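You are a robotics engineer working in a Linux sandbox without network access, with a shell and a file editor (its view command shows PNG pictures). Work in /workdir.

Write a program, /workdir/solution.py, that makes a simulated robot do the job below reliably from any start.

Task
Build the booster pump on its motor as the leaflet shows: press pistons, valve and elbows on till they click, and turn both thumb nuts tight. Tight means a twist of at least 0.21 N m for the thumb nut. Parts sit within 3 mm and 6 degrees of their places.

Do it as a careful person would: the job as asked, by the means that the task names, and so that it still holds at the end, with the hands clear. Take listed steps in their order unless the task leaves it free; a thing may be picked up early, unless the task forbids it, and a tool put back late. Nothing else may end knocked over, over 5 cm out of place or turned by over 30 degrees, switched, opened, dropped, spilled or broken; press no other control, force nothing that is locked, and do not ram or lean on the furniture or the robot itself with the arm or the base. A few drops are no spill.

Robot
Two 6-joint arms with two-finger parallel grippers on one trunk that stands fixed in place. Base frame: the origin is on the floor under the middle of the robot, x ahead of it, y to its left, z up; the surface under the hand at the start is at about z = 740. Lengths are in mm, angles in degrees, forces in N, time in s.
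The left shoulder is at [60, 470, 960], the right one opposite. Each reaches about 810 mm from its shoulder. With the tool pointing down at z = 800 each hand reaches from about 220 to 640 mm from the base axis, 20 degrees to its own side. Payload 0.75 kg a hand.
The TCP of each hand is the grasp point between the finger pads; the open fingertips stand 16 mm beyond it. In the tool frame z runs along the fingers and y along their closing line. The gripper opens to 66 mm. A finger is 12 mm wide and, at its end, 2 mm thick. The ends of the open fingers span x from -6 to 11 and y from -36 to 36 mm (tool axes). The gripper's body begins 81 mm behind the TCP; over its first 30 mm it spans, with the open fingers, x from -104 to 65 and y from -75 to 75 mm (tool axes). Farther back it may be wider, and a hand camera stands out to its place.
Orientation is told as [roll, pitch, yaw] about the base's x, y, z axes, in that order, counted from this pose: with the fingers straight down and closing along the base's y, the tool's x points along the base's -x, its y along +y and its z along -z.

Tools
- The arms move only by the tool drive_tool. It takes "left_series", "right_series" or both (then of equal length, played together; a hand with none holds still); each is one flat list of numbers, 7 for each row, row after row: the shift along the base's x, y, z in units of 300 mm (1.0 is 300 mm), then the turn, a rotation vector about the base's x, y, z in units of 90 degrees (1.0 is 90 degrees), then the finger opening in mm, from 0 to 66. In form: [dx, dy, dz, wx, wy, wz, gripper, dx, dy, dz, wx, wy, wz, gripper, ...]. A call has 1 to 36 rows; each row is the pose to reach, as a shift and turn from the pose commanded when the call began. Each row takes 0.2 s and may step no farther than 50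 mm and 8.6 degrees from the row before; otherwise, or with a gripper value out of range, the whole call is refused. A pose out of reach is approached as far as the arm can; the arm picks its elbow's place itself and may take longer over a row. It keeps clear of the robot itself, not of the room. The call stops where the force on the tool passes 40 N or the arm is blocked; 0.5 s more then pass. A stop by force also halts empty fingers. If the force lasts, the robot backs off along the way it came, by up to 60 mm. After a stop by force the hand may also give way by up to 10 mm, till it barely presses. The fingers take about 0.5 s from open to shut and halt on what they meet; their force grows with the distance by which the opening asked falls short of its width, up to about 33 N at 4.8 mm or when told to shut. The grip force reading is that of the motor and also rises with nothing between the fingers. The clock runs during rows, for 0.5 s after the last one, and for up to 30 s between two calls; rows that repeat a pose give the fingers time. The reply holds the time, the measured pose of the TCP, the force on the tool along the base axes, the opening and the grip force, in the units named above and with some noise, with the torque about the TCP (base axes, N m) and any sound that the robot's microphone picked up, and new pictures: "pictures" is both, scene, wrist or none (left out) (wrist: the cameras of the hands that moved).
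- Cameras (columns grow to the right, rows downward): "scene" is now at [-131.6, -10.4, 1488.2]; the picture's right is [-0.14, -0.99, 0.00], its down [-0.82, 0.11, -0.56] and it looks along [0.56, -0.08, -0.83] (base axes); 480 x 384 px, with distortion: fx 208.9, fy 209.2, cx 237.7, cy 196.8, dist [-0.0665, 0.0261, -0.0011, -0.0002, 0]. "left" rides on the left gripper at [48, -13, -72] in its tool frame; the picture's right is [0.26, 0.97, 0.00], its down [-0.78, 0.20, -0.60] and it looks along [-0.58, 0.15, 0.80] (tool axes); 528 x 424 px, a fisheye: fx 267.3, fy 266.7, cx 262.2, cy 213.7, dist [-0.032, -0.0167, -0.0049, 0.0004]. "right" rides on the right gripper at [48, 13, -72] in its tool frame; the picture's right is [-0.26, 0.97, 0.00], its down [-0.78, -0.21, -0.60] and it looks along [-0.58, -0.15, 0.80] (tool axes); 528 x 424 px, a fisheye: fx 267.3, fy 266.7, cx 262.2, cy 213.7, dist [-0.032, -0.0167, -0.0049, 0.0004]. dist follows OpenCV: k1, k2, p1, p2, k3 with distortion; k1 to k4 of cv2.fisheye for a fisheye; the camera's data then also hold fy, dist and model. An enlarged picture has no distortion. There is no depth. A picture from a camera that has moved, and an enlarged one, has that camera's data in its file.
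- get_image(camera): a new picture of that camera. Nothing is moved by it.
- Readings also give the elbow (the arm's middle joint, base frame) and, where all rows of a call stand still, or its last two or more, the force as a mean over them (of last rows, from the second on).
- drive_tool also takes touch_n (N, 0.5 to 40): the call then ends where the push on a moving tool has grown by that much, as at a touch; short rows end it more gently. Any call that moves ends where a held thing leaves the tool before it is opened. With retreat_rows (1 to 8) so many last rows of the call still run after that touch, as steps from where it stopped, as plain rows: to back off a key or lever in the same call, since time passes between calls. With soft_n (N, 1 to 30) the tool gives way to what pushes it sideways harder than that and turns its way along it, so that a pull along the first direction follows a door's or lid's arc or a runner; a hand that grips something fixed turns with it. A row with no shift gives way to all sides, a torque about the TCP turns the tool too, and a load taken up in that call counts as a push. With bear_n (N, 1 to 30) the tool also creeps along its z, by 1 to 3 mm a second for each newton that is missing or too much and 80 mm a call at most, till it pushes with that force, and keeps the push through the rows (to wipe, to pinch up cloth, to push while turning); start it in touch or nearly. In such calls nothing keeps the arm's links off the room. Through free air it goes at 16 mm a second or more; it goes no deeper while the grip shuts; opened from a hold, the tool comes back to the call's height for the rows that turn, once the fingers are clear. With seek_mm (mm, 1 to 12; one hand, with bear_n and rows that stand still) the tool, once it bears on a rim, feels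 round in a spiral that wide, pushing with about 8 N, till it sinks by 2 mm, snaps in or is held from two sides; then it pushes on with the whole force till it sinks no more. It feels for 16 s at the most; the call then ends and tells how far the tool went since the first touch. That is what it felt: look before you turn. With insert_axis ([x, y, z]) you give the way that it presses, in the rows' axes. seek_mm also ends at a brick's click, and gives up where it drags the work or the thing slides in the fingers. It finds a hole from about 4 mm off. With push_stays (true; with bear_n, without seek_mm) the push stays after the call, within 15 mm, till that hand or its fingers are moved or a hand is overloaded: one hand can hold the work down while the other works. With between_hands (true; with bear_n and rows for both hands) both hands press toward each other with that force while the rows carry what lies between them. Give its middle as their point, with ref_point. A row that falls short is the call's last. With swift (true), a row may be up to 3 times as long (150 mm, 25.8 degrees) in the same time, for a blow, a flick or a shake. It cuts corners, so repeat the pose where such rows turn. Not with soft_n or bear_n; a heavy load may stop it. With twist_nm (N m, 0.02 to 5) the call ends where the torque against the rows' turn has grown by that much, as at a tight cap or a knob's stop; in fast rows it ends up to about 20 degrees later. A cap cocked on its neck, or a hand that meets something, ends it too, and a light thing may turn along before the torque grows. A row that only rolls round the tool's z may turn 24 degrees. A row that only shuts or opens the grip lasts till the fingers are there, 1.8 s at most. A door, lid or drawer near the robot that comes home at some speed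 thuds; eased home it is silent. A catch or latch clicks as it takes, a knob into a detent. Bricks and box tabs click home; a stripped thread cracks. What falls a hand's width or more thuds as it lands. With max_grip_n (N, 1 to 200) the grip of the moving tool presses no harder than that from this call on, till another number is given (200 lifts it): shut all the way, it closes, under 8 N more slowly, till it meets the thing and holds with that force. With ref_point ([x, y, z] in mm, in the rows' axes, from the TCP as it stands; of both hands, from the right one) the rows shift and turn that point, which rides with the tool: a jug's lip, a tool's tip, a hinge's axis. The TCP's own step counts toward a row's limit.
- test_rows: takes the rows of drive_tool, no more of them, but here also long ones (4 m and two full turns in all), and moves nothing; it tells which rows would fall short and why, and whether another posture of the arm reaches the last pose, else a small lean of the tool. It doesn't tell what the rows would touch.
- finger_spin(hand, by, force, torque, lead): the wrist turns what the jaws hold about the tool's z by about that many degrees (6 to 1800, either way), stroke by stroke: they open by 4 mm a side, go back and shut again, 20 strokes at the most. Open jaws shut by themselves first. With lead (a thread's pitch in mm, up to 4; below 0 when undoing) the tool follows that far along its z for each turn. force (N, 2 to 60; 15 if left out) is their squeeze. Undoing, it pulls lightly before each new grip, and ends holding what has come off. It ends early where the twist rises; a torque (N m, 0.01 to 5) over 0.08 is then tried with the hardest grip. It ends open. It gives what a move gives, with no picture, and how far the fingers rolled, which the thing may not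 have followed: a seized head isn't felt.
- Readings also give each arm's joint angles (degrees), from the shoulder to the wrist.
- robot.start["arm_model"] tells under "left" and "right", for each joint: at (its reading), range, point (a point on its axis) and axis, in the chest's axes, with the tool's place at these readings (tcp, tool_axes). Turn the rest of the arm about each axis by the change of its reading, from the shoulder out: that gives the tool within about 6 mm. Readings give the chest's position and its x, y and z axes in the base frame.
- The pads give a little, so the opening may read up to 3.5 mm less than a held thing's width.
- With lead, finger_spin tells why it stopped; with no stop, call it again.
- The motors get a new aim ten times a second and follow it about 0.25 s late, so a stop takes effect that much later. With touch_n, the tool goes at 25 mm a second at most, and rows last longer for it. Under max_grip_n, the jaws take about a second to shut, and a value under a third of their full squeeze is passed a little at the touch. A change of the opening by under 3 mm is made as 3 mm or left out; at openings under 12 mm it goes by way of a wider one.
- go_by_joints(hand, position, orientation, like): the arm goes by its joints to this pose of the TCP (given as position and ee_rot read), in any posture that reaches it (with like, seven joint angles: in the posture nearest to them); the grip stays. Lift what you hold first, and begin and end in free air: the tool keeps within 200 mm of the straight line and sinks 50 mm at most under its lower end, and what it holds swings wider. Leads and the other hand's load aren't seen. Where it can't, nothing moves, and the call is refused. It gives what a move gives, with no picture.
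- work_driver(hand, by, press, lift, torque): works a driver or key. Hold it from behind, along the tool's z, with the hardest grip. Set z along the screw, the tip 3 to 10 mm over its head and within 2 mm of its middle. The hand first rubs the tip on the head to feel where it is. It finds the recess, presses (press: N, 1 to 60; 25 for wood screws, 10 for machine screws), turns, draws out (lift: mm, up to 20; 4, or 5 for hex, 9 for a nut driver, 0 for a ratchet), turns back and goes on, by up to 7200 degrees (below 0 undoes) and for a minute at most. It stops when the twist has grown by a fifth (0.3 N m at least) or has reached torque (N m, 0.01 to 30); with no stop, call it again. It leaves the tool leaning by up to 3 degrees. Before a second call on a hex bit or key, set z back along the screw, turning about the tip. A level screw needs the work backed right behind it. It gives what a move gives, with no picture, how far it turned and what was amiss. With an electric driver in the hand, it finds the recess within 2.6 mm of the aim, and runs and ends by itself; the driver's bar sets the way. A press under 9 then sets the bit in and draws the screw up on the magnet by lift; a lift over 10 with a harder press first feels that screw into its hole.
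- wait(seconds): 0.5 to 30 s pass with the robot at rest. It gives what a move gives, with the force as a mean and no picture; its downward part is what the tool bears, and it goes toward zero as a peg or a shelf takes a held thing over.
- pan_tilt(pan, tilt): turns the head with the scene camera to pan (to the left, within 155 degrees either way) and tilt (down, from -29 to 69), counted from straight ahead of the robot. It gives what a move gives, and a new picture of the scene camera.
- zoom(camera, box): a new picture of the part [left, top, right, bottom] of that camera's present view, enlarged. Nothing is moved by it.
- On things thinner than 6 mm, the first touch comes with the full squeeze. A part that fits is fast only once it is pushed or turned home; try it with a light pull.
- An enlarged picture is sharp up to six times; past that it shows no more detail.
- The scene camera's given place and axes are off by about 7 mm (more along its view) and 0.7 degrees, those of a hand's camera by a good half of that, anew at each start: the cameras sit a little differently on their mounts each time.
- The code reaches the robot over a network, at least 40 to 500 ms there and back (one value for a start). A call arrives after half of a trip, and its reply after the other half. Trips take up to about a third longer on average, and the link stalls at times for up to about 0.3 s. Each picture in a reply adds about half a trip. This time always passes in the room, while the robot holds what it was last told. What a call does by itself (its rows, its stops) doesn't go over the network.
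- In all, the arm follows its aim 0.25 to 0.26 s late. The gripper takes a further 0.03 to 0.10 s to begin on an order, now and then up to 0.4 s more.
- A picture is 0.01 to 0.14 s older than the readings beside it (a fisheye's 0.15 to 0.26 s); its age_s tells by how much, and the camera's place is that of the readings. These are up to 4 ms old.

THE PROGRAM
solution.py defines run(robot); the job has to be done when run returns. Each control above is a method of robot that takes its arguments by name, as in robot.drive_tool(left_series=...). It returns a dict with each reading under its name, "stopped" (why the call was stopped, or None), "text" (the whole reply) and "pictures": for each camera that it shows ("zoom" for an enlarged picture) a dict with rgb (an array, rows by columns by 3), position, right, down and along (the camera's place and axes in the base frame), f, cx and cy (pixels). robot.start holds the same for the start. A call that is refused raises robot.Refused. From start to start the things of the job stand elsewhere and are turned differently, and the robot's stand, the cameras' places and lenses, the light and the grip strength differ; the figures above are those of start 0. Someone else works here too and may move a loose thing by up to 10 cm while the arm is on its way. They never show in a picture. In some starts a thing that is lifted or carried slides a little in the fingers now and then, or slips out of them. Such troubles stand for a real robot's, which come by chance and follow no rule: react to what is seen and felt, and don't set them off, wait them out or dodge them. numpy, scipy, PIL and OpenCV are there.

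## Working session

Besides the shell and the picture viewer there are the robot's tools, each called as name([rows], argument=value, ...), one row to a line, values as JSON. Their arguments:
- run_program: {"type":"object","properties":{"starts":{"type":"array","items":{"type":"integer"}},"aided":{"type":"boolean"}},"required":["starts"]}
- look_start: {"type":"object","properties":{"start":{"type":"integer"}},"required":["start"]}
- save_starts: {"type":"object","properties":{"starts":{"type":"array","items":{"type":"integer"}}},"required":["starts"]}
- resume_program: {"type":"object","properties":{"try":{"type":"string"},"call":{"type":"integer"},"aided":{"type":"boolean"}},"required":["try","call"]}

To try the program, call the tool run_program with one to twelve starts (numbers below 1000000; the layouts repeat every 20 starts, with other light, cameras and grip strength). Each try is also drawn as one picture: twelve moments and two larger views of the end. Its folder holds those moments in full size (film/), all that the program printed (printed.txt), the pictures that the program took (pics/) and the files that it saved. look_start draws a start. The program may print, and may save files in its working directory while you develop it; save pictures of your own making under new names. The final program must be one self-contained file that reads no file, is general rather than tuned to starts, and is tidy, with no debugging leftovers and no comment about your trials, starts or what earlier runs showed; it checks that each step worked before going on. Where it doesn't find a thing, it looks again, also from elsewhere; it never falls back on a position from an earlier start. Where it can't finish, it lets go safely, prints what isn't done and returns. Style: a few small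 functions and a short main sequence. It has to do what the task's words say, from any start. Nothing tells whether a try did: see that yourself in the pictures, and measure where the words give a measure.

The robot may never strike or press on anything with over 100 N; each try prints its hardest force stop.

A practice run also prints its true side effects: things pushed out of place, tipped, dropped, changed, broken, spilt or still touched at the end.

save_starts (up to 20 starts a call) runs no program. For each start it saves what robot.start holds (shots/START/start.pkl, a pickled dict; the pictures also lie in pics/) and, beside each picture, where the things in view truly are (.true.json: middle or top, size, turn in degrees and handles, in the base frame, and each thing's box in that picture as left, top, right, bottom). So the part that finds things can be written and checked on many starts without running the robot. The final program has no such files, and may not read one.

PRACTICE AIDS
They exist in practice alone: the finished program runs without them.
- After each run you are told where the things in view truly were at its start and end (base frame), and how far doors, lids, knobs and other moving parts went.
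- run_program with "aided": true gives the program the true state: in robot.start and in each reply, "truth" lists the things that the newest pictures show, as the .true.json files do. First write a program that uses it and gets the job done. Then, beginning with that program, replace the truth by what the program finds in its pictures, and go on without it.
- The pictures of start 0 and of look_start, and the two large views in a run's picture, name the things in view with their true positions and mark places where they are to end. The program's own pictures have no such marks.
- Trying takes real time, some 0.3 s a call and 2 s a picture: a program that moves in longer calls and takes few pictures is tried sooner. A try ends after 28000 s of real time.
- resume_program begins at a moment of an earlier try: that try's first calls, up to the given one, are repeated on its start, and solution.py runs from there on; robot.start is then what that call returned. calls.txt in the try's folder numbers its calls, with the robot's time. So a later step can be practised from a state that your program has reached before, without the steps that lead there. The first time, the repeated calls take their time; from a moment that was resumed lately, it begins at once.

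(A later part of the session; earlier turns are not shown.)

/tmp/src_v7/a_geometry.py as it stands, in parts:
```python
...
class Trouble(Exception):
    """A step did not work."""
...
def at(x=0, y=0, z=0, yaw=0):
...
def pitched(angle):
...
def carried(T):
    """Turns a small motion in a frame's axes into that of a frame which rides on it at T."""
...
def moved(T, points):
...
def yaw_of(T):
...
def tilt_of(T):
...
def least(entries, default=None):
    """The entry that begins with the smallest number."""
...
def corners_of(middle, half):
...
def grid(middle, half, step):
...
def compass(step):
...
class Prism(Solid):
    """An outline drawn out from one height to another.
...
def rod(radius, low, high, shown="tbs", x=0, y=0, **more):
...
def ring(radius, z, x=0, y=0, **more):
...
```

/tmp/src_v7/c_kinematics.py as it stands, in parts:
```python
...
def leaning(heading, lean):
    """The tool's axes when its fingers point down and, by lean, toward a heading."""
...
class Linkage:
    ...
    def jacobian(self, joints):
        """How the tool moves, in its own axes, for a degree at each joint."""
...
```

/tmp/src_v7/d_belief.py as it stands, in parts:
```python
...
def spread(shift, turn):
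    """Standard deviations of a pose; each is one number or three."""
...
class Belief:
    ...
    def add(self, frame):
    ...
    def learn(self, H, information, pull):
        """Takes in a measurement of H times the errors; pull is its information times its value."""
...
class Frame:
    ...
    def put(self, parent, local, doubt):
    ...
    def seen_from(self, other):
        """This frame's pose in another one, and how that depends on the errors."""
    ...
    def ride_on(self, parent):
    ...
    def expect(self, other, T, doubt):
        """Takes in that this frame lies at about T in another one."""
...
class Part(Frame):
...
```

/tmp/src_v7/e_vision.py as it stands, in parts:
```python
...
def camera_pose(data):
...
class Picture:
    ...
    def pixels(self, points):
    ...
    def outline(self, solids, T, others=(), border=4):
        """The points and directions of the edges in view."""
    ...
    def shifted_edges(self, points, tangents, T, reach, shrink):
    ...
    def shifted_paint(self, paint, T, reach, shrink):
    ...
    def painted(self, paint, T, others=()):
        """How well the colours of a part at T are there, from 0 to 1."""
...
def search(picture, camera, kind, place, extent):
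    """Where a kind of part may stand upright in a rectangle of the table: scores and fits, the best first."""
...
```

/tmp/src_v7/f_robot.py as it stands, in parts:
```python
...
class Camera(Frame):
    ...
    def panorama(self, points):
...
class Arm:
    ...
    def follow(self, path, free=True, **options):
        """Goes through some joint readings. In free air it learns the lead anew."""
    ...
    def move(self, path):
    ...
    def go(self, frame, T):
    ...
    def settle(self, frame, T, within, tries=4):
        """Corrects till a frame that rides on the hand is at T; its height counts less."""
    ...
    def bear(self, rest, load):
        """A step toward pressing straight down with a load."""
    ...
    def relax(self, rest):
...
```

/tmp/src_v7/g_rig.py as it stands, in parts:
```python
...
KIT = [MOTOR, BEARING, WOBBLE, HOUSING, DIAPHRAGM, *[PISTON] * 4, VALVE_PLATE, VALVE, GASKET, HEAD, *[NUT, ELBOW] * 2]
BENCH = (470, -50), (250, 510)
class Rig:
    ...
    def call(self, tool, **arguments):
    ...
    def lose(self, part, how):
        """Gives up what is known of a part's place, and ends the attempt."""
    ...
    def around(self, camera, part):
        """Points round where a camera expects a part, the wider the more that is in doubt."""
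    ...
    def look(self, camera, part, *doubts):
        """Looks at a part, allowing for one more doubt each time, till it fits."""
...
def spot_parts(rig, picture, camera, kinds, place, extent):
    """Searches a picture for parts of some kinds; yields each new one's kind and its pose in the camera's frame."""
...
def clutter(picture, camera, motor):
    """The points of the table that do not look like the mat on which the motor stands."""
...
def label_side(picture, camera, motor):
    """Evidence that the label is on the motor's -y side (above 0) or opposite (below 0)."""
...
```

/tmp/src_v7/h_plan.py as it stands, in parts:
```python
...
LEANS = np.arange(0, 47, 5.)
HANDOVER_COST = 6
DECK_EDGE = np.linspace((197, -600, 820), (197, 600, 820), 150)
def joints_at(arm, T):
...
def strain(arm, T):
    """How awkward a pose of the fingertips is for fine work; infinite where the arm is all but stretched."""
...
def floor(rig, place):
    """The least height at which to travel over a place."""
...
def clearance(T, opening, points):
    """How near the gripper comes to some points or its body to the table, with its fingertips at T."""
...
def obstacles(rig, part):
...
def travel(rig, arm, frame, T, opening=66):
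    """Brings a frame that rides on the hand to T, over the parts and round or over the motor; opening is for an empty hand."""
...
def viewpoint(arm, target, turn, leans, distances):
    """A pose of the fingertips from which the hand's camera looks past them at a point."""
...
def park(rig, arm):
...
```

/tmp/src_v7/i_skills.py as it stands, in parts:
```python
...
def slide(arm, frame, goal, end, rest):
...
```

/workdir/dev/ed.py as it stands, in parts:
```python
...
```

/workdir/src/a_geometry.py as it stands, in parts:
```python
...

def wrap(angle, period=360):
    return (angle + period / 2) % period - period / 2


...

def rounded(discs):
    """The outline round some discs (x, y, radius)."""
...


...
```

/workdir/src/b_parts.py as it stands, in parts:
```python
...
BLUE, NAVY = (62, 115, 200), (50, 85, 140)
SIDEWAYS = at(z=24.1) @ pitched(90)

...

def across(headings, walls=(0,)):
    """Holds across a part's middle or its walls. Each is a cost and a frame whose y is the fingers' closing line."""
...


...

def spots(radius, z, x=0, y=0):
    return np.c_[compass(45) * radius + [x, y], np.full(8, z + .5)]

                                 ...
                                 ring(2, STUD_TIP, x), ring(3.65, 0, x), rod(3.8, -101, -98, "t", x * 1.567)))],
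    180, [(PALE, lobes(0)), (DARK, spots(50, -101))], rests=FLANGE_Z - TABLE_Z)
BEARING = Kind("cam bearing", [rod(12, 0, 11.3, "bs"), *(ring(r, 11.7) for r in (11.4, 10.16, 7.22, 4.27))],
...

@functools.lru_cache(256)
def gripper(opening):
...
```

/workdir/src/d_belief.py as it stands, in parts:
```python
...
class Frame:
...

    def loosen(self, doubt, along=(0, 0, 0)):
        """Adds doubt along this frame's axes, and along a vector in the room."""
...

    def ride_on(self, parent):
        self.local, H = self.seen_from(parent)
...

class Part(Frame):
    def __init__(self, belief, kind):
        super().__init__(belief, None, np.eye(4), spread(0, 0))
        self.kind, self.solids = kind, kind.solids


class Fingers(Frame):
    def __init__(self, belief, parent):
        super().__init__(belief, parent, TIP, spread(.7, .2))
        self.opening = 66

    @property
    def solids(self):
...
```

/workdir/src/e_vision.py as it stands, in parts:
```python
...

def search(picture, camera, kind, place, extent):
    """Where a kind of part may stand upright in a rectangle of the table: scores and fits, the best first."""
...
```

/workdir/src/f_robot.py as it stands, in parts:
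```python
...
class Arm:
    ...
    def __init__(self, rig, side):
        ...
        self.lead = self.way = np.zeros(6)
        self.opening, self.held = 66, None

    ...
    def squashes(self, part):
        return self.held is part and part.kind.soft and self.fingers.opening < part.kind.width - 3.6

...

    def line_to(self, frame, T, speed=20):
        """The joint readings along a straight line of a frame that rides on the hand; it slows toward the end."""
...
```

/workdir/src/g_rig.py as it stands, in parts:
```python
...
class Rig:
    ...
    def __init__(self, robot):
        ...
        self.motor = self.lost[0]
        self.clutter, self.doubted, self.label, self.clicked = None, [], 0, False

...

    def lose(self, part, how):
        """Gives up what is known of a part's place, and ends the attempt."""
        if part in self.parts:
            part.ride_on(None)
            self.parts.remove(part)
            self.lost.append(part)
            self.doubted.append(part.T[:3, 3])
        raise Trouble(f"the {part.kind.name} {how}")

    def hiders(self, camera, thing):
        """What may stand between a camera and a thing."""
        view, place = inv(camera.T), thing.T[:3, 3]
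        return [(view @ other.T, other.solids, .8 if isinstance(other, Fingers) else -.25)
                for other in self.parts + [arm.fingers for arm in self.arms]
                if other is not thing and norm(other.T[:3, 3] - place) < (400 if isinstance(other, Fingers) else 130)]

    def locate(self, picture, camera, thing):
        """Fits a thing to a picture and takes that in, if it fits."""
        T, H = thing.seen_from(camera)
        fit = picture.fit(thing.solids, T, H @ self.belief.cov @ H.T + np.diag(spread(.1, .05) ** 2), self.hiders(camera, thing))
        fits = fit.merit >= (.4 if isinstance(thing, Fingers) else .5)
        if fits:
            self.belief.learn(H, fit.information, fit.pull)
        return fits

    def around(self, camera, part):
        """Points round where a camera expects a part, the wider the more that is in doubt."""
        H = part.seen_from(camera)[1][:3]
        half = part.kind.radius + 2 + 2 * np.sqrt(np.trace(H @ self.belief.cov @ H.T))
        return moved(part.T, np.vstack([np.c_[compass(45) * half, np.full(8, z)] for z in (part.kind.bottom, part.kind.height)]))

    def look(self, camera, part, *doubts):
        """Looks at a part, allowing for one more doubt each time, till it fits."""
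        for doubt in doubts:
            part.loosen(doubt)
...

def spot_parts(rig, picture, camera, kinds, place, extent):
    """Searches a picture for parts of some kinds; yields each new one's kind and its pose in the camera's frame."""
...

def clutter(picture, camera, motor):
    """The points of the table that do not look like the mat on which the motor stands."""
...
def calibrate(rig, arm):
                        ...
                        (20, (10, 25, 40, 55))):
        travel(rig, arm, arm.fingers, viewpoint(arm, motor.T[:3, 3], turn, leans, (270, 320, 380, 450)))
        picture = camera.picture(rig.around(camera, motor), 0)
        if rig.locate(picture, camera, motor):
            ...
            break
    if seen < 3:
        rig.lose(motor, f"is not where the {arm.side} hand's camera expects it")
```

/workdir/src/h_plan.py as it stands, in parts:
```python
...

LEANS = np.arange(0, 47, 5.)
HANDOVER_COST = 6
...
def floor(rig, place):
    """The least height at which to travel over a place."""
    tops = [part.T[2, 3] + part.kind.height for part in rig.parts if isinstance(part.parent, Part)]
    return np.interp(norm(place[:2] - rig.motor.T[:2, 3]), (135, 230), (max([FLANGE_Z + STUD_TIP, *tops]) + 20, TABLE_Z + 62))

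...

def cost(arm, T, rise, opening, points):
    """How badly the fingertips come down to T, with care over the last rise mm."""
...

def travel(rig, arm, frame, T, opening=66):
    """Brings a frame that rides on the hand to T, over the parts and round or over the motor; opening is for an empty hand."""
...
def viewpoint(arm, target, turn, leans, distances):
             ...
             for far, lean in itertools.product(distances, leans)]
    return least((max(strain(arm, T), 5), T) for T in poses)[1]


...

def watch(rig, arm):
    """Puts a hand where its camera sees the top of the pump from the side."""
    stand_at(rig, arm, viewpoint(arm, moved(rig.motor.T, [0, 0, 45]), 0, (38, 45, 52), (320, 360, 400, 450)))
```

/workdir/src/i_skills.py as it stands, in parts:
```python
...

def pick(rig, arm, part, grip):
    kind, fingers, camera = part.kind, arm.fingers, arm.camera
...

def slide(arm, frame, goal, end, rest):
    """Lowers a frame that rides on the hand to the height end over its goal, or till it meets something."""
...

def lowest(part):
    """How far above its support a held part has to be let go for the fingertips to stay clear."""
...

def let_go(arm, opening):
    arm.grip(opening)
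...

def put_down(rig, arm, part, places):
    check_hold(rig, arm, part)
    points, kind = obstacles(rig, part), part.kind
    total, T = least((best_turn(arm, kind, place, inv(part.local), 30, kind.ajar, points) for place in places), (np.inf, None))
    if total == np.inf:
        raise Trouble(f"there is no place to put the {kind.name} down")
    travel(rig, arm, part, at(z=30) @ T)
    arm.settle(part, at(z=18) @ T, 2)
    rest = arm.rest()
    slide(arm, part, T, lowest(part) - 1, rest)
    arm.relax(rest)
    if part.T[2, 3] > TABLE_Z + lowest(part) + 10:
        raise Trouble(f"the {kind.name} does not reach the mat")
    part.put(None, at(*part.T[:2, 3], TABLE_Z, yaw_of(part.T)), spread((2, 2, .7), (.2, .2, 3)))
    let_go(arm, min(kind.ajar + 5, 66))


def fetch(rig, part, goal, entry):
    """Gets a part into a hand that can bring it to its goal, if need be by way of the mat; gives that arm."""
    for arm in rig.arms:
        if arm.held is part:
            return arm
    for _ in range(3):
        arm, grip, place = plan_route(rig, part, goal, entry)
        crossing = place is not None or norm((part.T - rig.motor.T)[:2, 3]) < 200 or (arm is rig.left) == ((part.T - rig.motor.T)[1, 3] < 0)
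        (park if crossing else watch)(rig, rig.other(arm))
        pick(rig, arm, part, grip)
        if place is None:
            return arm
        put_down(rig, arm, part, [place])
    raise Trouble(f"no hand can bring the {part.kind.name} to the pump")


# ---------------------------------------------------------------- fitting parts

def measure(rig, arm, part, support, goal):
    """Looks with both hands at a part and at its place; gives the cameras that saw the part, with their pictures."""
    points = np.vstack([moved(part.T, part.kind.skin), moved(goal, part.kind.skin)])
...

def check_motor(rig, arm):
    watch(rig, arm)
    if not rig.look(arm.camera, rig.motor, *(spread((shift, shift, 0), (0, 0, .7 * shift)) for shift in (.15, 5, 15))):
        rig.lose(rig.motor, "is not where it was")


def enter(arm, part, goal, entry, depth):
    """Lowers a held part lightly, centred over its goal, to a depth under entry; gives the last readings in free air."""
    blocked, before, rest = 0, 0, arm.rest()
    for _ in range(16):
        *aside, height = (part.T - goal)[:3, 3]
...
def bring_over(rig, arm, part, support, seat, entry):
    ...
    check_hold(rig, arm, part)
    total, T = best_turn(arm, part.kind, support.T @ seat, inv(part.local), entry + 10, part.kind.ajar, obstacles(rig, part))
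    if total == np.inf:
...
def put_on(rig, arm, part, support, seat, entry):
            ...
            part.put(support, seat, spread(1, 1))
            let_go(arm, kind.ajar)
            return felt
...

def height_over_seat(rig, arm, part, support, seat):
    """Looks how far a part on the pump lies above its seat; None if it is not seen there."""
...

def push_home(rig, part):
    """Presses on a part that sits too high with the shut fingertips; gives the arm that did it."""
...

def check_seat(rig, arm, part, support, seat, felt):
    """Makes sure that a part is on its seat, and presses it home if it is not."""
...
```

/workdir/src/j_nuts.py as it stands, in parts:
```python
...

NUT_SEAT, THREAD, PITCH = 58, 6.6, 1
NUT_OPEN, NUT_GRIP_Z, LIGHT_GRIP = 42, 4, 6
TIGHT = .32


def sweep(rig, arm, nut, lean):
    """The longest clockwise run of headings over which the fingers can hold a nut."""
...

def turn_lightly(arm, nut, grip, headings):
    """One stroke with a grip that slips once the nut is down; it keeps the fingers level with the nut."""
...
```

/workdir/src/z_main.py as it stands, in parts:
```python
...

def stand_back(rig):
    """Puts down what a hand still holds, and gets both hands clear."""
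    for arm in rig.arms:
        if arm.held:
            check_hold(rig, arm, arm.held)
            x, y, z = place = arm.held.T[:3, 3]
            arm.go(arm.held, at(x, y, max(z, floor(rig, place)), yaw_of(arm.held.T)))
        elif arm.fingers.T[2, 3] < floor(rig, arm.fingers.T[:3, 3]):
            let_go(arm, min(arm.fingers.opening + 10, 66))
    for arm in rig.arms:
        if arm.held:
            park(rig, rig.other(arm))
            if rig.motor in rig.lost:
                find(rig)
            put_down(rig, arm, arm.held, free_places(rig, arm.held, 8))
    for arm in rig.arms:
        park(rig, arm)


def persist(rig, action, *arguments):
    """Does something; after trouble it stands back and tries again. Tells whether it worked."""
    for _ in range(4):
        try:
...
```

```bash
cd /workdir
cat > /tmp/e2.py <<'E'
from ed import *
# ---- geometry
sub('a','''def wrap(angle''','''def is_upright(T):
    return tilt_of(T) < 40


def wrap(angle''')
sub('a','''def rounded(discs):''','''class Screen(Solid):
    """A solid at a pose, which only hides what is behind it."""

    def __init__(self, solid, T):
        self.planes = None if solid.planes is None else solid.planes @ inv(T)


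def rounded(discs):''')
# ---- parts
between('b','def across(','def spots(','''Hold = collections.namedtuple("Hold", "cost frame width")


def across(width, headings=(0,), x=0, y=0):
    """Holds across something round at x, y. A hold's frame has its y along the fingers' closing line."""
    return [Hold(0, at(x, y, 0, heading), width) for heading in headings]


def waisted(width=56, walls=(0,)):
    """Holds across a plate's middle or the walls there."""
    return [Hold((heading / 25) ** 2, at(yaw=heading) @ at(0, wall), width) for heading in range(-21, 22, 7) for wall in walls]


class Kind:
    """What is known of a sort of part. Its origin is the middle of its underside.

    period: the turn after which it is the same again (0: round)
    paint: pairs of a colour and the points that have it
    holds, grip_z: where it can be held, and how low
    stands: how far above the table it lies at first
    tipped: the turns in which it may come to lie after a fall
    clicks, soft: whether it snaps on, and whether it is of rubber
    """

    def __init__(self, name, solids, period, paint, holds=(), grip_z=0, stands=TRAY_DEPTH, tipped=(), clicks=False, soft=False):
        self.name, self.solids, self.period, self.paint, self.holds = name, solids, period, paint, holds
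        self.grip_z, self.stands, self.clicks, self.soft = grip_z, stands, clicks, soft
        self.skin = np.vstack([s.skin for s in solids if s.planes is not None])
        self.radius = norm(self.skin[:, :2], axis=1).max()
        self.bottom, self.height = self.skin[:, 2].min(), self.skin[:, 2].max()
        self.middle, self.is_plate = np.array([0, 0, self.height / 2]), self.radius > max(STUDS)
        self.attitudes = [np.eye(4)] + [at(z=-moved(turn, self.skin)[:, 2].min()) @ turn for turn in tipped]

    def headings(self, attitude, step):
        """The turns about the vertical that tell an attitude's poses apart."""
        return np.arange(0, (self.period or 1) if abs(attitude[2, 2]) > .9 else 360, step)


''')
between('b','    180, [(PALE, lobes(0))','TIP = ','''    180, [(PALE, lobes(0)), (DARK, spots(50, -101))], stands=FLANGE_Z - TABLE_Z)
BEARING = Kind("cam bearing", [rod(12, 0, 11.3, "bs"), *(ring(r, 11.7) for r in (11.4, 10.16, 7.22, 4.27))],
               0, [(GREY, spots(6, 9))], across(24), 3, tipped=[ON_SIDE])
WOBBLE = Kind("wobble plate", [rod(20.5, 0, 15.7), ring(12.1, 0),
                               *(ring(r, 15.9, x * 1.025, y * 1.025) for x, y in PEGS for r in (2, 4.1))],
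              90, [(ORANGE, spots(9, 12))], across(41, range(0, 90, 15)), 4, tipped=[ON_SIDE, ON_TOP])
HOUSING = Kind("drive housing", [*plate(19.6), ring(21.85, 19.6)], 180, [(WHITE, lobes(20))], waisted(), 6)
DIAPHRAGM = Kind("diaphragm", [*plate(3, "t"), *(rod(2.6, 3, 8.5, "tbs", x, y) for x, y in PEGS)],
                 180, [(DARK, np.vstack([lobes(3), spots(5, 3)]))], across(5.6, range(0, 360, 15), *PEGS[0]), 3.3,
                 stands=STAND_HEIGHT, soft=True)
PISTON = Kind("piston", [rod(7, 0, 9.2, "bs"), ring(6.4, 9.8), ring(2.7, 0)], 0, [(YELLOW, spots(3.5, 7))], across(14), 4,
              tipped=[ON_SIDE, ON_TOP], clicks=True)
VALVE_PLATE = Kind("valve plate", [*plate(15), rod(2.9, 15, 20, "bs"), *(ring(1.5, 15, x, y) for x, y in 17 * compass(30))],
                   180, [(WHITE, lobes(15)), (WHITE, spots(11, 15))], waisted(), 4)
VALVE = Kind("outlet valve", [rod(11, 0, 1.2, "t"), rod(6.45, 1.2, 10.7, "ts"), ring(5.55, 11.5), ring(3, 0)],
             0, [(RED, spots(3.5, 8))], across(12.9), 3.5, tipped=[pitched(115), ON_TOP], clicks=True, soft=True)
GASKET = Kind("head gasket", [*plate(2, "t"), ring(21.8, 2)], 180, [(BLUE, lobes(2))], waisted(6.2, (-24.9, 24.9)), -2.5,
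              stands=STAND_HEIGHT, soft=True)
HEAD = Kind("pump head", [*plate(17.8), *(s for y in SPIGOTS for s in (
    rod(10.6, 17.8, 23.3, "t", 0, y), rod(4.75, 23.3, 35.5, "bs", 0, y), ring(2.6, 37, 0, y)))],
    180, [(BLACK, lobes(18)), (GREY, np.vstack([spots(7.5, 23, 0, y) for y in SPIGOTS]))], waisted(), 5)
NUT = Kind("thumb nut", [Prism(14.5 * FLUTED, 4.45, 13.4, "bs", step=1.1), rod(8.5, 0, 4.45, ""), ring(3.15, 0),
                         Prism(13.93 * FLUTED, 14, 14, "t", step=1.1), ring(3.15, 14)],
           360 / 14, [(BRASS, spots(9, 11))], across(28.4), 4, tipped=[ON_SIDE, ON_TOP])
ELBOW = Kind("elbow", [rod(8.3, .4, 3.5, "b"), rod(9.97, 3.5, 32.1), ring(7.85, 34.2), rod(9.5, 8, 24.6, "ts", place=SIDEWAYS),
                       rod(7.4, 24.6, 28.1, "t", place=SIDEWAYS), ring(4.8, 28.1, place=SIDEWAYS)],
             360, [(PALE, np.vstack([spots(4, 30), spots(3, 30, 17)])), (NAVY, moved(SIDEWAYS, spots(7.8, 26.3)[4:6]))],
             across(20, (0, 180)) + [hold._replace(cost=2) for hold in across(38.1, (-90, 90), 9)], 20,
             tipped=[ON_SIDE @ at(yaw=-90), ON_SIDE @ at(yaw=90), ON_TOP], clicks=True)

''')
sub('b','''SIDEWAYS = at(z=24.1) @ pitched(90)''','''ON_SIDE, ON_TOP = pitched(90), pitched(180)
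SIDEWAYS = at(z=24.1) @ ON_SIDE''')
sub('b','''@functools.lru_cache(256)''','''def ajar(width):
    """The opening at which the fingers are just clear of something."""
    return max(width + 3.5, 13)


@functools.lru_cache(256)''')
# ---- belief
between('d','    def loosen(self, doubt, along','    def ride_on','''    def loosen(self, doubt):
        self.belief.cov[self.slot, self.slot] += np.diag(doubt ** 2)

''')
between('d','class Part(Frame):','class Fingers','''class Part(Frame):
    def __init__(self, belief, kind):
        super().__init__(belief, None, np.eye(4), spread(0, 0))
        self.kind, self.solids, self.strayed = kind, kind.solids, False

    def loosen(self, doubt, along=(0, 0, 0)):
        """Adds doubt along the room's axes, and along a vector."""
        axes = np.kron(np.eye(2), self.T[:3, :3].T) @ np.c_[np.diag(doubt), [*along, 0, 0, 0]]
        self.belief.cov[self.slot, self.slot] += axes @ axes.T


''')
# ---- vision
between('e','def search(',None,'''def search(picture, camera, kind, attitude, level, place, extent, doubt):
    """Where a kind of part may lie in an attitude, in a rectangle at a level: scores and fits."""
    view, z = inv(camera), level + attitude[2, 3]
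    scale = picture.f / moved(view, [*place, z])[2]
    shrink = int(np.clip(scale * np.interp(kind.radius, (7, 50), (.9, 1.6)) + .5, 1, 6))
    cells = [middle + half * ((np.arange(n) + .5) * 2 / n - 1)
             for middle, half, n in zip(place, extent, np.ceil(np.divide(extent, 35 * shrink / scale)))]
    step, found, kept = np.interp(kind.radius, (20, 50), (15, 7.5)), [], []
    for x, y, yaw in itertools.product(*cells, kind.headings(attitude, step)):
        T = view @ at(x, y, level, yaw) @ attitude
        points, tangents = picture.outline(kind.solids, T, border=-80)
        if len(points) < 12:
            continue
        shifts, scores = picture.shifted_edges(*(a[::1 + len(points) // 100] for a in (points, tangents)), T, 999, shrink)
        scores *= picture.shifted_paint(kind.paint, T, 999, shrink)
        peaks = np.flatnonzero(scores == cv2.dilate(scores, np.ones((9, 9))))
        for i in peaks[np.argsort(-scores.flat[peaks])[:5]]:
            ray = camera[:3, :3] @ [*(picture.pixels(T[:3, 3]) + shifts.reshape(-1, 2)[i] - picture.middle), picture.f]
            found.append((scores.flat[i], camera[:2, 3] + ray[:2] * (z - camera[2, 3]) / ray[2], yaw))
    period = kind.headings(attitude, 1)[-1] + 1
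    for score, spot, yaw in sorted(found, key=lambda each: -each[0])[:400]:
        if len(kept) < 14 and all(norm(spot - other) > 10 or abs(wrap(yaw - turn, period)) > 25 for other, turn in kept):
            kept.append((spot, yaw))
    fits = [picture.fit(kind.solids, view @ at(*spot, level, yaw) @ attitude, np.diag(doubt ** 2)) for spot, yaw in kept]
    return [(fit.share * picture.painted(kind.paint, fit.T), fit) for fit in fits]
''')
# ---- robot
sub('f','''        self.opening, self.held = 66, None''','''        self.opening, self.held, self.width = 66, None, 0''')
sub('f','''self.fingers.opening < part.kind.width - 3.6''','''self.fingers.opening < self.width - 3.6''')
sub('f','''    def line_to(''','''    def trim_lead(self):
        """Keeps of the lead what shifts the fingertips; the rest is the slack of a stretched arm, and does not last."""
        J = (carried(TIP) @ self.linkage.jacobian(self.joints.read))[:3]
        self.lead = np.linalg.pinv(J) @ J @ self.lead

    def line_to(''')
# ---- rig
sub('g','''self.clutter, self.doubted, self.label, self.clicked = None, [], 0, False''','''self.clutter, self.label, self.clicked = None, 0, False
        self.doubted, self.missed = [], []''')
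between('g','    def lose(self','    def around(','''    def lose(self, part, how):
        """Gives up what is known of a part's place, and ends the attempt."""
        if part in self.parts:
            part.ride_on(None)
            self.parts.remove(part)
            self.lost.append(part)
            self.doubted.append(part.T[:3, 3])
        raise Trouble(f"the {part.kind.name} {how}")

    def regain(self, part):
        self.lost.remove(part)
        self.parts.append(part)

    def mounted(self):
        return [part for part in self.parts if isinstance(part.parent, Part)]

    def hiders(self, camera, thing, besides=()):
        """What may stand between a camera and a thing."""
        view, place = inv(camera.T), thing.T[:3, 3]
        return [(view @ other.T, other.solids, .8 if isinstance(other, Fingers) else -.25)
                for other in self.parts + [arm.fingers for arm in self.arms]
                if other not in (thing, *besides) and norm(other.T[:3, 3] - place) < (400 if isinstance(other, Fingers) else 130)]

    def locate(self, picture, camera, thing):
        """Fits a thing to a picture and takes that in, if it fits."""
        (T, H), riders = thing.seen_from(camera), self.mounted() if thing is self.motor else []
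        solids = thing.solids + [Screen(solid, inv(thing.T) @ part.T) for part in riders for solid in part.solids]
        fit = picture.fit(solids, T, H @ self.belief.cov @ H.T + np.diag(spread(.1, .05) ** 2), self.hiders(camera, thing, riders))
        fits = fit.merit >= (.4 if isinstance(thing, Fingers) else .5)
        if fits:
            self.belief.learn(H, fit.information, fit.pull)
        return fits

''')
between('g','def spot_parts(','def clutter(','''def spot_parts(rig, picture, camera, kinds, place, extent, strayed=False):
    """Searches a picture for parts of some kinds; yields each new one's kind and its pose in the camera's frame."""
    view, doubt, found = inv(camera.T), spread(6, 8) if strayed else spread(4, (1, 1, 5)), []
    for kind in kinds:
        level = TABLE_Z + (TRAY_DEPTH if strayed else kind.stands)
        for attitude in kind.attitudes if strayed else [np.eye(4)]:
            found += [(score * .8 ** sum(norm(moved(camera.T, fit.T[:3, 3]) - spot) < 15 for spot in rig.doubted), kind, fit.T)
                      for score, fit in search(picture, camera.T, kind, attitude, level, place, extent, doubt)]
    taken = []
    for score, kind, T in sorted(found, key=lambda each: -each[0]):
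        known = [moved(view @ part.T, part.kind.middle) for part in rig.parts if part.kind.is_plate == kind.is_plate]
        middle, known = moved(T, kind.middle), known + [point for other, point in taken if other is kind]
        if score > .3 and all(norm(np.cross(middle, point)) > min(kind.radius, 12) * norm(point) for point in known):
            taken.append((kind, middle))
            yield kind, T


def adopt(rig, picture, camera, part, T):
    """Takes in that a part lies where a picture shows it."""
    part.put(camera, T, spread(1.5, 2))
    part.loosen(spread(0, 0), .02 * (part.T - camera.T)[:3, 3])
    rig.locate(picture, camera, part)
    part.ride_on(None)


def views(rig):
    """Pictures of the bench from one place after another, each with its camera and the area to search."""
    for turned in (False, True):
        for arm in rig.arms:
            park(rig, arm)
        if turned:
            rig.neck.local = camera_pose(rig.call("pan_tilt", pan=-4, tilt=50)["pictures"]["scene"])
        yield rig.scene.panorama(corners_of((*BENCH[0], TABLE_Z + 25), (*BENCH[1], 25))), rig.scene, *BENCH
    for (arm, side), y in itertools.product(((rig.right, -1), (rig.left, 1)), (290, 50)):
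        place = np.add(rig.motor.T[:2, 3] if rig.motor in rig.parts else BENCH[0], (-20, side * y))
        view_from(rig, arm, (*place, TABLE_Z), 0, (5, 15, 25, 35), (380, 450, 520))
        yield arm.camera.panorama(corners_of((*place, TABLE_Z), (150, 150, 0))), arm.camera, place, (150, 150)


def find(rig):
    """Searches for the parts as they are laid out, the motor first, till all are found or no view is left."""
    for picture, camera, place, extent in views(rig):
        for kinds in ({MOTOR}, set(KIT) - {MOTOR}):
            for kind, T in spot_parts(rig, picture, camera, kinds & {part.kind for part in rig.lost}, place, extent):
                part = next((part for part in rig.lost if part.kind is kind), None)
                if part:
                    rig.regain(part)
                    adopt(rig, picture, camera, part, T)
                    upright = at(*part.T[:2, 3], TABLE_Z + kind.stands, yaw_of(part.T))
                    part.expect(None, upright, spread((999, 999, .5), (.15, .15, 999)))
        if camera is rig.scene and rig.motor in rig.parts:
            rig.label += label_side(picture, camera, rig.motor)
            rig.clutter = clutter(picture, camera, rig.motor)
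        if not rig.lost:
            return
    if rig.motor in rig.lost:
        raise Trouble("the motor is not to be seen")


def examine(rig, part, spot):
    """Has a close look from two sides at a place where a lost part may lie; tells whether it does."""
    arm, kind = min(rig.arms, key=lambda arm: norm(spot - arm.linkage.shoulder)), part.kind
    stance = (10, 20, 30, 40), np.array([190, 240, 300]) + kind.radius
    view_from(rig, arm, spot, -30, *stance)
    picture = arm.camera.picture(corners_of(spot, np.add(max(kind.radius, kind.height), (12, 12, 0))), 0)
    for _, T in spot_parts(rig, picture, arm.camera, {kind}, spot[:2], (10, 10), strayed=True):
        adopt(rig, picture, arm.camera, part, T)
        view_from(rig, arm, spot, 30, *stance)
        return rig.look(arm.camera, part, spread(1, 2))
    return False


def recover(rig, part):
    """Searches for a part that is not where it was, however it may lie now."""
    part.strayed = True
    for picture, camera, place, extent in views(rig):
        found = spot_parts(rig, picture, camera, {part.kind}, place, extent, strayed=True)
        for spot in [moved(camera.T @ T, part.kind.middle) for _, T in found][:3]:
            if examine(rig, part, spot):
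                return rig.regain(part)
            rig.doubted.append(spot)
    raise Trouble(f"the {part.kind.name} is not to be seen")


''')
sub('g','''        travel(rig, arm, arm.fingers, viewpoint(arm, motor.T[:3, 3], turn, leans, (270, 320, 380, 450)))
''','''        travel(rig, arm, arm.fingers, viewpoint(arm, motor.T[:3, 3], turn, leans, (270, 320, 380, 450)))
''')
sub('g','''    if seen < 3:
''','''    if seen < 3:
        rig.label = 0
''')
# ---- plan
sub('h','''LEANS = np.arange(0, 47, 5.)''','''LEANS, RIGHTING_LEANS = np.arange(0, 47, 5.), np.arange(-60, 151, 5.)''')
sub('h','''    tops = [part.T[2, 3] + part.kind.height for part in rig.parts if isinstance(part.parent, Part)]
''','''    tops = [part.T[2, 3] + part.kind.height for part in rig.mounted()]
''')
between('h','def cost(','def travel(','''def raised(T, rise):
    """A pose of the fingertips drawn back upward, square to their closing line."""
    return at(*rise * ([0, 0, 1] - T[2, 1] * T[:3, 1])) @ T


def cost(arm, T, rise, opening, points):
    """How badly the fingertips come down to T, with care over the last rise mm."""
    if abs(T[2, 1]) > .55 or T[2, 2] > -.2:
        return np.inf
    poses = T, raised(T, rise)
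    total = max(strain(arm, each) for each in poses)
    if total == np.inf or joints_at(arm, at(z=max(floor(arm.rig, T[:3, 3]) - T[2, 3], rise) + 10) @ T)[2] < 22:
        return np.inf
    room = min(clearance(each, opening, points) for each in poses)
    misses = sum(norm((T - miss)[:3, 3]) < 8 and abs(T[:3, 1] @ miss[:3, 1]) > .9 for miss in arm.rig.missed)
    return np.inf if room < .3 else total + 6 / room + (6 * T[2, 1]) ** 2 + 5 * misses


def grip_pose(lean, depth):
    """The fingertips' pose in a hold's frame, with their lowest corner at depth and their pads across its axis."""
    if lean > 65:
        return at(z=depth + 3) @ leaning(0, lean) @ at(z=3.5)
    rim = np.vstack([np.linspace(FINGER[i], FINGER[j], 100) for i, j in ((4, 0), (0, 1), (1, 5))])
    rim = moved(leaning(0, lean), rim)
    ahead = rim[rim[:, 2] <= rim[:, 2].min() + 3.5, 0]
    return at(-(ahead.min() + ahead.max()) / 2, 0, depth - rim[:, 2].min()) @ leaning(0, lean)


def best_turn(arm, kind, T, grip, rise, opening, points):
    """The cost and the pose of the easiest of a part's like poses."""
    return least((cost(arm, T @ at(yaw=yaw) @ grip, rise, opening, points), T @ at(yaw=yaw))
                 for yaw in np.arange(0, 359, kind.period or 15))


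def lies_flat(part):
    """Whether a part is too thin to be held unless the fingertips touch what it lies on."""
    return part.kind.grip_z < 0 and part.strayed


def free_places(rig, part, attitudes, count):
    """Some poses on the bare mat in which a part has room, well within reach of both arms."""
    taken, kind = KDTree(np.vstack([rig.clutter, obstacles(rig, part)[:, :2]])), part.kind
    spots, places = grid(rig.motor.T[:2, 3], 225, 15), []
    far = np.max([norm(spots - arm.linkage.shoulder[:2], axis=1) for arm in rig.arms], 0)
    for turn in (at(yaw=yaw) @ attitude for attitude in attitudes for yaw in kind.headings(attitude, 30)):
        room = taken.query(spots[:, None] + moved(turn, kind.skin[::1 + len(kind.skin) // 60])[:, :2])[0].min(1)
        merit = np.where((room > 9) & (spots[:, 0] > DECK_EDGE[0, 0] + 120), 4 * np.minimum(room, 25) - far, -np.inf)
        for _ in range(count):
            if merit.max() > -np.inf:
                places.append(at(*spots[merit.argmax()], TABLE_Z) @ turn)
                merit[norm(spots - spots[merit.argmax()], axis=1) < 50] = -np.inf
    return places


Grip = collections.namedtuple("Grip", "cost arm T width")


def plan_route(rig, part, goal, entry):
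    """The grip to pick a part with and, where one grip will not do, a place to put it down on the way."""
    kind, points, upright = part.kind, obstacles(rig, part), is_upright(part.T)
    grips = [Grip(hold.cost + min(abs(lean) / 30, 2) ** 2, arm, hold.frame @ grip_pose(lean, 0 if lies_flat(part) else kind.grip_z),
                  hold.width) for lean in (LEANS if upright else RIGHTING_LEANS) for hold in kind.holds for arm in rig.arms]

    def costs(T, rise, wider):
        return np.array([best_turn(grip.arm, kind, T, grip.T, rise, ajar(grip.width) + wider, points)[0] for grip in grips])

    own, picking = np.array([grip.cost for grip in grips]), costs(part.T, 40, 5)
    onward = direct = own + costs(goal, entry + 10, 0)
    attitudes = [attitude for attitude in kind.attitudes if tilt_of(attitude) < (1 if upright else 150)]
    places = free_places(rig, part, attitudes, 2) if min(picking + direct) > HANDOVER_COST + 8 else []
    resting = np.array([costs(place, 30, 3) for place in places] + [np.full(len(grips), np.inf)])
    for _ in range(4):
        by_way = own + resting + HANDOVER_COST + (resting + onward).min(1, keepdims=True)
        onward = np.minimum(direct, by_way.min(0))
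    best = np.argmin(picking + onward)
    if picking[best] + onward[best] == np.inf:
        raise Trouble(f"there is no way to grip the {kind.name}")
    grip = grips[best]
    turned = best_turn(grip.arm, kind, part.T, grip.T, 40, ajar(grip.width) + 5, points)[1]
    return grip._replace(T=inv(part.T) @ turned @ grip.T), None if onward[best] == direct[best] else places[by_way[:, best].argmin()]


''')
sub('h','''    return least((max(strain(arm, T), 5), T) for T in poses)[1]
''','''    return least((max(strain(arm, T), 5) + max(floor(arm.rig, T[:3, 3]) - 15 - T[2, 3], 0), T) for T in poses)[1]
''')
sub('h','''def watch(rig, arm):''','''def view_from(rig, arm, *sight):
    """Brings one hand to a viewpoint, with the other out of its way."""
    park(rig, rig.other(arm))
    travel(rig, arm, arm.fingers, viewpoint(arm, *sight))


def watch(rig, arm, turn=0):''')
sub('h','''moved(rig.motor.T, [0, 0, 45]), 0, (38''','''moved(rig.motor.T, [0, 0, 45]), turn, (38''')
# ---- skills
between('i','def pick(','def slide(','''def lowest_corner(T):
    """How high the lower corner of the fingertips is with them at T."""
    return moved(T, FINGER[:2])[:, 2].min()


def pick(rig, part, grip):
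    kind, arm, fingers, camera, T = part.kind, grip.arm, grip.arm.fingers, grip.arm.camera, grip.T
    depth = moved(part.T, kind.skin)[:, 2].max() - lowest_corner(part.T @ T)
    travel(rig, arm, fingers, raised(part.T @ T, 50 + depth / 2), min(ajar(grip.width) + 5, 66))
    if not rig.look(camera, part, spread((1, 1, 0), (0, 0, 4)), spread((4, 4, 1), (0, 0, 6))):
        rig.lose(part, "is not where it was")
    if kind.period < 90:
        T = at(yaw=yaw_of(inv(part.T) @ fingers.T @ inv(T))) @ T
    arm.go(fingers, raised(part.T @ T, depth + 12))
    tips = moved(fingers.T, corners_of((0, 0, -6), (6, arm.opening / 2 + 3, 6)))
    picture = camera.picture(np.vstack([rig.around(camera, part), tips]))
    if not rig.locate(picture, camera, part):
        rig.lose(part, "is not where it was")
    rig.locate(picture, camera, fingers)
    arm.settle(fingers, raised(part.T @ T, depth + 6), 2, 3)
    rig.missed.append(part.T @ T)
    close_on(arm, part, part.T @ T, grip.width)
    rig.missed.pop()
    part.ride_on(fingers)
    part.loosen(spread(.8, 1.5))
    arm.held, arm.width, part.strayed = part, grip.width, True
    arm.go(part, at(z=45) @ part.T)


def close_on(arm, part, T, width):
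    """Goes down to a grip and shuts the fingers; for a flat part they first touch down beside it."""
    fingers, flat = arm.fingers, lies_flat(part)
    arm.go(fingers, raised(T, 1 + 4 * flat))
    arm.settle(fingers, raised(T, 3 * flat), 1)
    rest = arm.rest()
    if flat:
        slide(arm, fingers, T, -1.5, rest)
        arm.bear(rest, 6)
    arm.grip(0)
    if flat:
        arm.relax(rest)
    if not max(.3 * width if part.kind.soft else width - 4.5, 2.5) < fingers.opening < width + 2.5:
        raise Trouble(f"the {part.kind.name} is not between the fingers")


''')
between('i','def lowest(part)','def let_go','''def lowest(part, attitude=np.eye(4)):
    """How far above its support a held part has to be let go for the fingertips to stay clear."""
    return max(0, 1 - lowest_corner(attitude @ inv(part.local)))


''')
between('i','def put_down(','# ---------------------------------------------------------------- fitting','''def put_down(rig, arm, part, places):
    """Sets a held part on the mat at the easiest of some places, upright if it can."""
    check_hold(rig, arm, part)
    points, kind = obstacles(rig, part), part.kind
    turns = [best_turn(arm, kind, place, inv(part.local), 30, ajar(arm.width), points) for place in places]
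    total, T = least(((total + tilt_of(T), T) for total, T in turns), (np.inf, None))
    if total == np.inf:
        raise Trouble(f"there is no place to put the {kind.name} down")
    travel(rig, arm, part, at(z=30) @ T)
    arm.settle(part, at(z=18) @ T, 2)
    rest, end = arm.rest(), lowest(part, at(z=-TABLE_Z) @ T)
    slide(arm, part, T, end - 1, rest)
    arm.relax(rest)
    if (part.T - T)[2, 3] > end + 10:
        raise Trouble(f"the {kind.name} does not reach the mat")
    part.put(None, at(*(part.T - T)[:2, 3]) @ T, spread((2, 2, .7), (.2, .2, 3)))
    let_go(arm, min(ajar(arm.width) + 5, 66))


def fetch(rig, part, goal, entry):
    """Gets a part into a hand that can bring it to its goal, if need be by way of the mat; gives that arm."""
    for arm in rig.arms:
        if arm.held is part:
            return arm
    for _ in range(5):
        grip, place = plan_route(rig, part, goal, entry)
        arm, away = grip.arm, (part.T - rig.motor.T)[:2, 3]
        crossing = place is not None or norm(away) < 200 or (arm is rig.left) == (away[1] < 0)
        (park if crossing else watch)(rig, rig.other(arm))
        pick(rig, part, grip)
        if place is None:
            return arm
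        put_down(rig, arm, part, [place])
    raise Trouble(f"no hand can bring the {part.kind.name} to the pump")


''')
between('i','def check_motor(','def enter(','''def check_motor(rig, arm):
    """Looks where the motor is, if need be from more than one side."""
    for turn, shifts in ((0, (.15, 5, 15)), (-25, (15,)), (25, (15,))):
        watch(rig, arm, turn)
        if rig.look(arm.camera, rig.motor, *(spread((shift, shift, 0), (0, 0, .5 * shift)) for shift in shifts)):
            return
    raise Trouble("the motor is not where it was")


''')
sub('i','''entry + 10, part.kind.ajar, obstacles''','''entry + 10, ajar(arm.width), obstacles''')
sub('i','''            let_go(arm, kind.ajar)''','''            let_go(arm, ajar(arm.width))''')
between('i','def height_over_seat(','def push_home(','''def height_over_seat(rig, arm, part, support, seat, about):
    """Looks how far a part on the pump lies above its seat, given a guess; None if it is not seen there."""
    tilt = 1 + about // 4
    part.put(support, seat @ at(z=about), spread((.8, .8, max(2.5, .6 * about)), (tilt, tilt, 3 if part.kind.period > 90 else 8)))
    seen = measure(rig, arm, part, support, part.T)
    if part.kind.is_plate:
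        seen = [camera for camera, picture in seen
                if picture.painted(part.kind.paint, part.seen_from(camera)[0], rig.hiders(camera, part)) > .25]
    height = (part.local - seat)[2, 3]
    return height if seen and height > -3 else None


''')
between('i','def check_seat(',None,'''def check_seat(rig, arm, part, support, seat, entry, felt):
    """Makes sure that a part is on its seat, and presses it home if it is not."""
    for pushes in range(4):
        for about in (1, 1) if felt else (1, 1, entry / 2):
            height = height_over_seat(rig, arm, part, support, seat, about)
            if height is not None:
                break
            watch(rig, arm)
        if height is None and not felt:
            rig.lose(part, "is not on the pump")
        if height is None or (rig.clicked or pushes and height < 1 if part.kind.clicks else height < 1.8):
            part.expect(support, seat @ at(yaw=yaw_of(inv(seat) @ part.local)), spread((.6, .6, .15), (.1, .1, 99)))
            return
        arm = push_home(rig, part)
    raise Trouble(f"the {part.kind.name} does not go home")


def mount(rig, part, support, seat, entry):
    """Fits a part, going on from wherever it is. One that got lost over its seat is first looked for there."""
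    if part.parent is support or part in rig.lost and norm((part.T - support.T @ seat)[:2, 3]) < 25:
        check_motor(rig, rig.left)
        watch(rig, rig.right)
        if part in rig.lost and any(height_over_seat(rig, rig.right, part, support, seat, about) is not None for about in (1, entry / 2)):
            rig.regain(part)
        if part in rig.parts:
            return check_seat(rig, rig.right, part, support, seat, entry, False)
        part.ride_on(None)
    if part in rig.lost:
        recover(rig, part)
    arm, rig.clicked = fetch(rig, part, support.T @ seat, entry), False
    check_seat(rig, arm, part, support, seat, entry, put_on(rig, arm, part, support, seat, entry))
''')
# ---- nuts
between('j','NUT_SEAT, THREAD','def sweep','''NUT_SEAT, THREAD, PITCH = 58, 6.6, 1
NUT_OPEN, NUT_GRIP_Z, OVER_NUT, LIGHT_GRIP = 42, 5.5, 11, 6
DRAGGING, TIGHT = .1, .38


''')
between('j','def turn_lightly(',None,'''def nearly_down(nut):
    return nut.local[2, 3] < NUT_SEAT + 2.5


def reach_for(rig, arm, nut, grip, heading):
    """Looks at a nut from just above it, and brings the open fingers down round it."""
    check_nut(rig, arm, nut)
    arm.settle(arm.fingers, around_nut(nut, grip, heading, OVER_NUT), 3)
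    arm.go(arm.fingers, around_nut(nut, grip, heading, 2))
    arm.settle(arm.fingers, around_nut(nut, grip, heading), 1.5, 3)


def turn_lightly(arm, nut, grip, headings):
    """One stroke with a grip that slips once the nut is down, keeping level with it; tells whether it began to drag."""
    arm.grip(0, LIGHT_GRIP)
    arm.trim_lead()
    rise = -1
    for stations in np.array_split(headings[1:], 1 + len(headings) // (5 if nearly_down(nut) else 9)):
        if not arm.follow(arc(arm, nut, grip, stations, rise), free=False):
            return False
        *aside, height = (arm.fingers.T - around_nut(nut, grip, stations[-1]))[:3, 3]
        if nearly_down(nut) and (arm.twist > DRAGGING or norm(aside) > 6):
            return True
        rise -= np.clip(.8 * height, -2.5, 2.5)
    return False


def turn_firmly(arm, nut, grip, headings):
    """A short stroke with the full grip, in smaller steps as the twist grows; tells whether the nut got tight."""
    arm.grip(0)
    arm.trim_lead()
    heading, end = headings[0], max(headings[-1], headings[0] - 100)
    while heading > end:
        heading -= 3 if arm.twist > 1.5 * DRAGGING else 7
        if not arm.follow(arc(arm, nut, grip, [heading], -.5), free=False):
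            return False
        if arm.twist > TIGHT:
            return True
    return False


def turn_back(arm, nut, grip, headings):
    """Opens the fingers and goes back above the nut to the beginning of a stroke."""
    arm.grip(NUT_OPEN)
    turned = max((headings[0] - yaw_of(arm.fingers.T @ inv(grip)) + 30) % 360 - 30, 0)
    nut.local = nut.local @ at(z=-min(.8 * PITCH * turned / 360, nut.local[2, 3] - NUT_SEAT))
    arm.go(arm.fingers, at(z=OVER_NUT) @ arm.fingers.T)
    arm.trim_lead()
    arm.move(arc(arm, nut, grip, headings[headings >= headings[0] - turned][::-1], OVER_NUT))


def tighten(rig, nut):
    """Runs a nut down lightly till it drags or sinks no more, then turns it on firmly till it is tight."""
    check_motor(rig, rig.left)
    arm, grip, headings = plan_turning(rig, nut)
    park(rig, rig.other(arm))
    travel(rig, arm, arm.fingers, around_nut(nut, grip, headings[0], 22), NUT_OPEN)
    turns, heights, firm = np.ptp(headings) / 360, [], False
    for _ in range(int(2 * THREAD / PITCH / turns) + 12):
        reach_for(rig, arm, nut, grip, headings[0])
        heights.append(nut.local[2, 3])
        lately = heights[:-int(np.ceil(1 / turns))][-1:]
        firm = firm and nearly_down(nut) or any(height - heights[-1] < .3 * PITCH for height in lately)
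        if not firm:
            firm = turn_lightly(arm, nut, grip, headings)
        elif turn_firmly(arm, nut, grip, headings):
            let_go(arm, NUT_OPEN)
            if nearly_down(nut):
                return
            raise Trouble("the thumb nut jams before it is down")
        turn_back(arm, nut, grip, headings)
    raise Trouble("the thumb nut does not get tight")
''')
# ---- main
between('z','def stand_back(','def persist(','''def stand_back(rig):
    """Puts down what a hand still holds, and gets both hands clear."""
    for arm in rig.arms:
        if arm.held and is_upright(arm.held.T):
            check_hold(rig, arm, arm.held)
            x, y, z = place = arm.held.T[:3, 3]
            arm.go(arm.held, at(x, y, max(z, floor(rig, place)), yaw_of(arm.held.T)))
        elif not arm.held and arm.fingers.T[2, 3] < floor(rig, arm.fingers.T[:3, 3]):
            let_go(arm, min(arm.fingers.opening + 10, 66))
    for arm in rig.arms:
        if arm.held:
            park(rig, rig.other(arm))
            put_down(rig, arm, arm.held, free_places(rig, arm.held, arm.held.kind.attitudes, 8))
    for arm in rig.arms:
        park(rig, arm)


''')
sub('z','for _ in range(4):','for _ in range(5):')
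E
dev/py /tmp/e2.py; grep -n "\.rests\|\.ajar\|kind\.width\|plan_leg" src/*.py dev/*.py | cut -c1-120
```

```text
dev/fake.py:11:    k=NAMES[t['name']];T=at(*t['centre'][:2],TABLE_Z+k.rests,t['yaw'])
dev/hooks.py:69:wrap_(G, 'plan_leg', after=lambda r, b, rig, part, *a, **k: LOG('plan', r[1] and r[1].side, nm(part), f'
dev/p1.py:22:                c=plan_leg(rig,part,part.T,sup.T@seat if pl is None else pl,entry if pl is None else 20)[0]
dev/p2.py:12:                c=plan_leg(rig,part,part.T,sup.T@seat if pl is None else pl,entry if pl is None else 20)[0]
```

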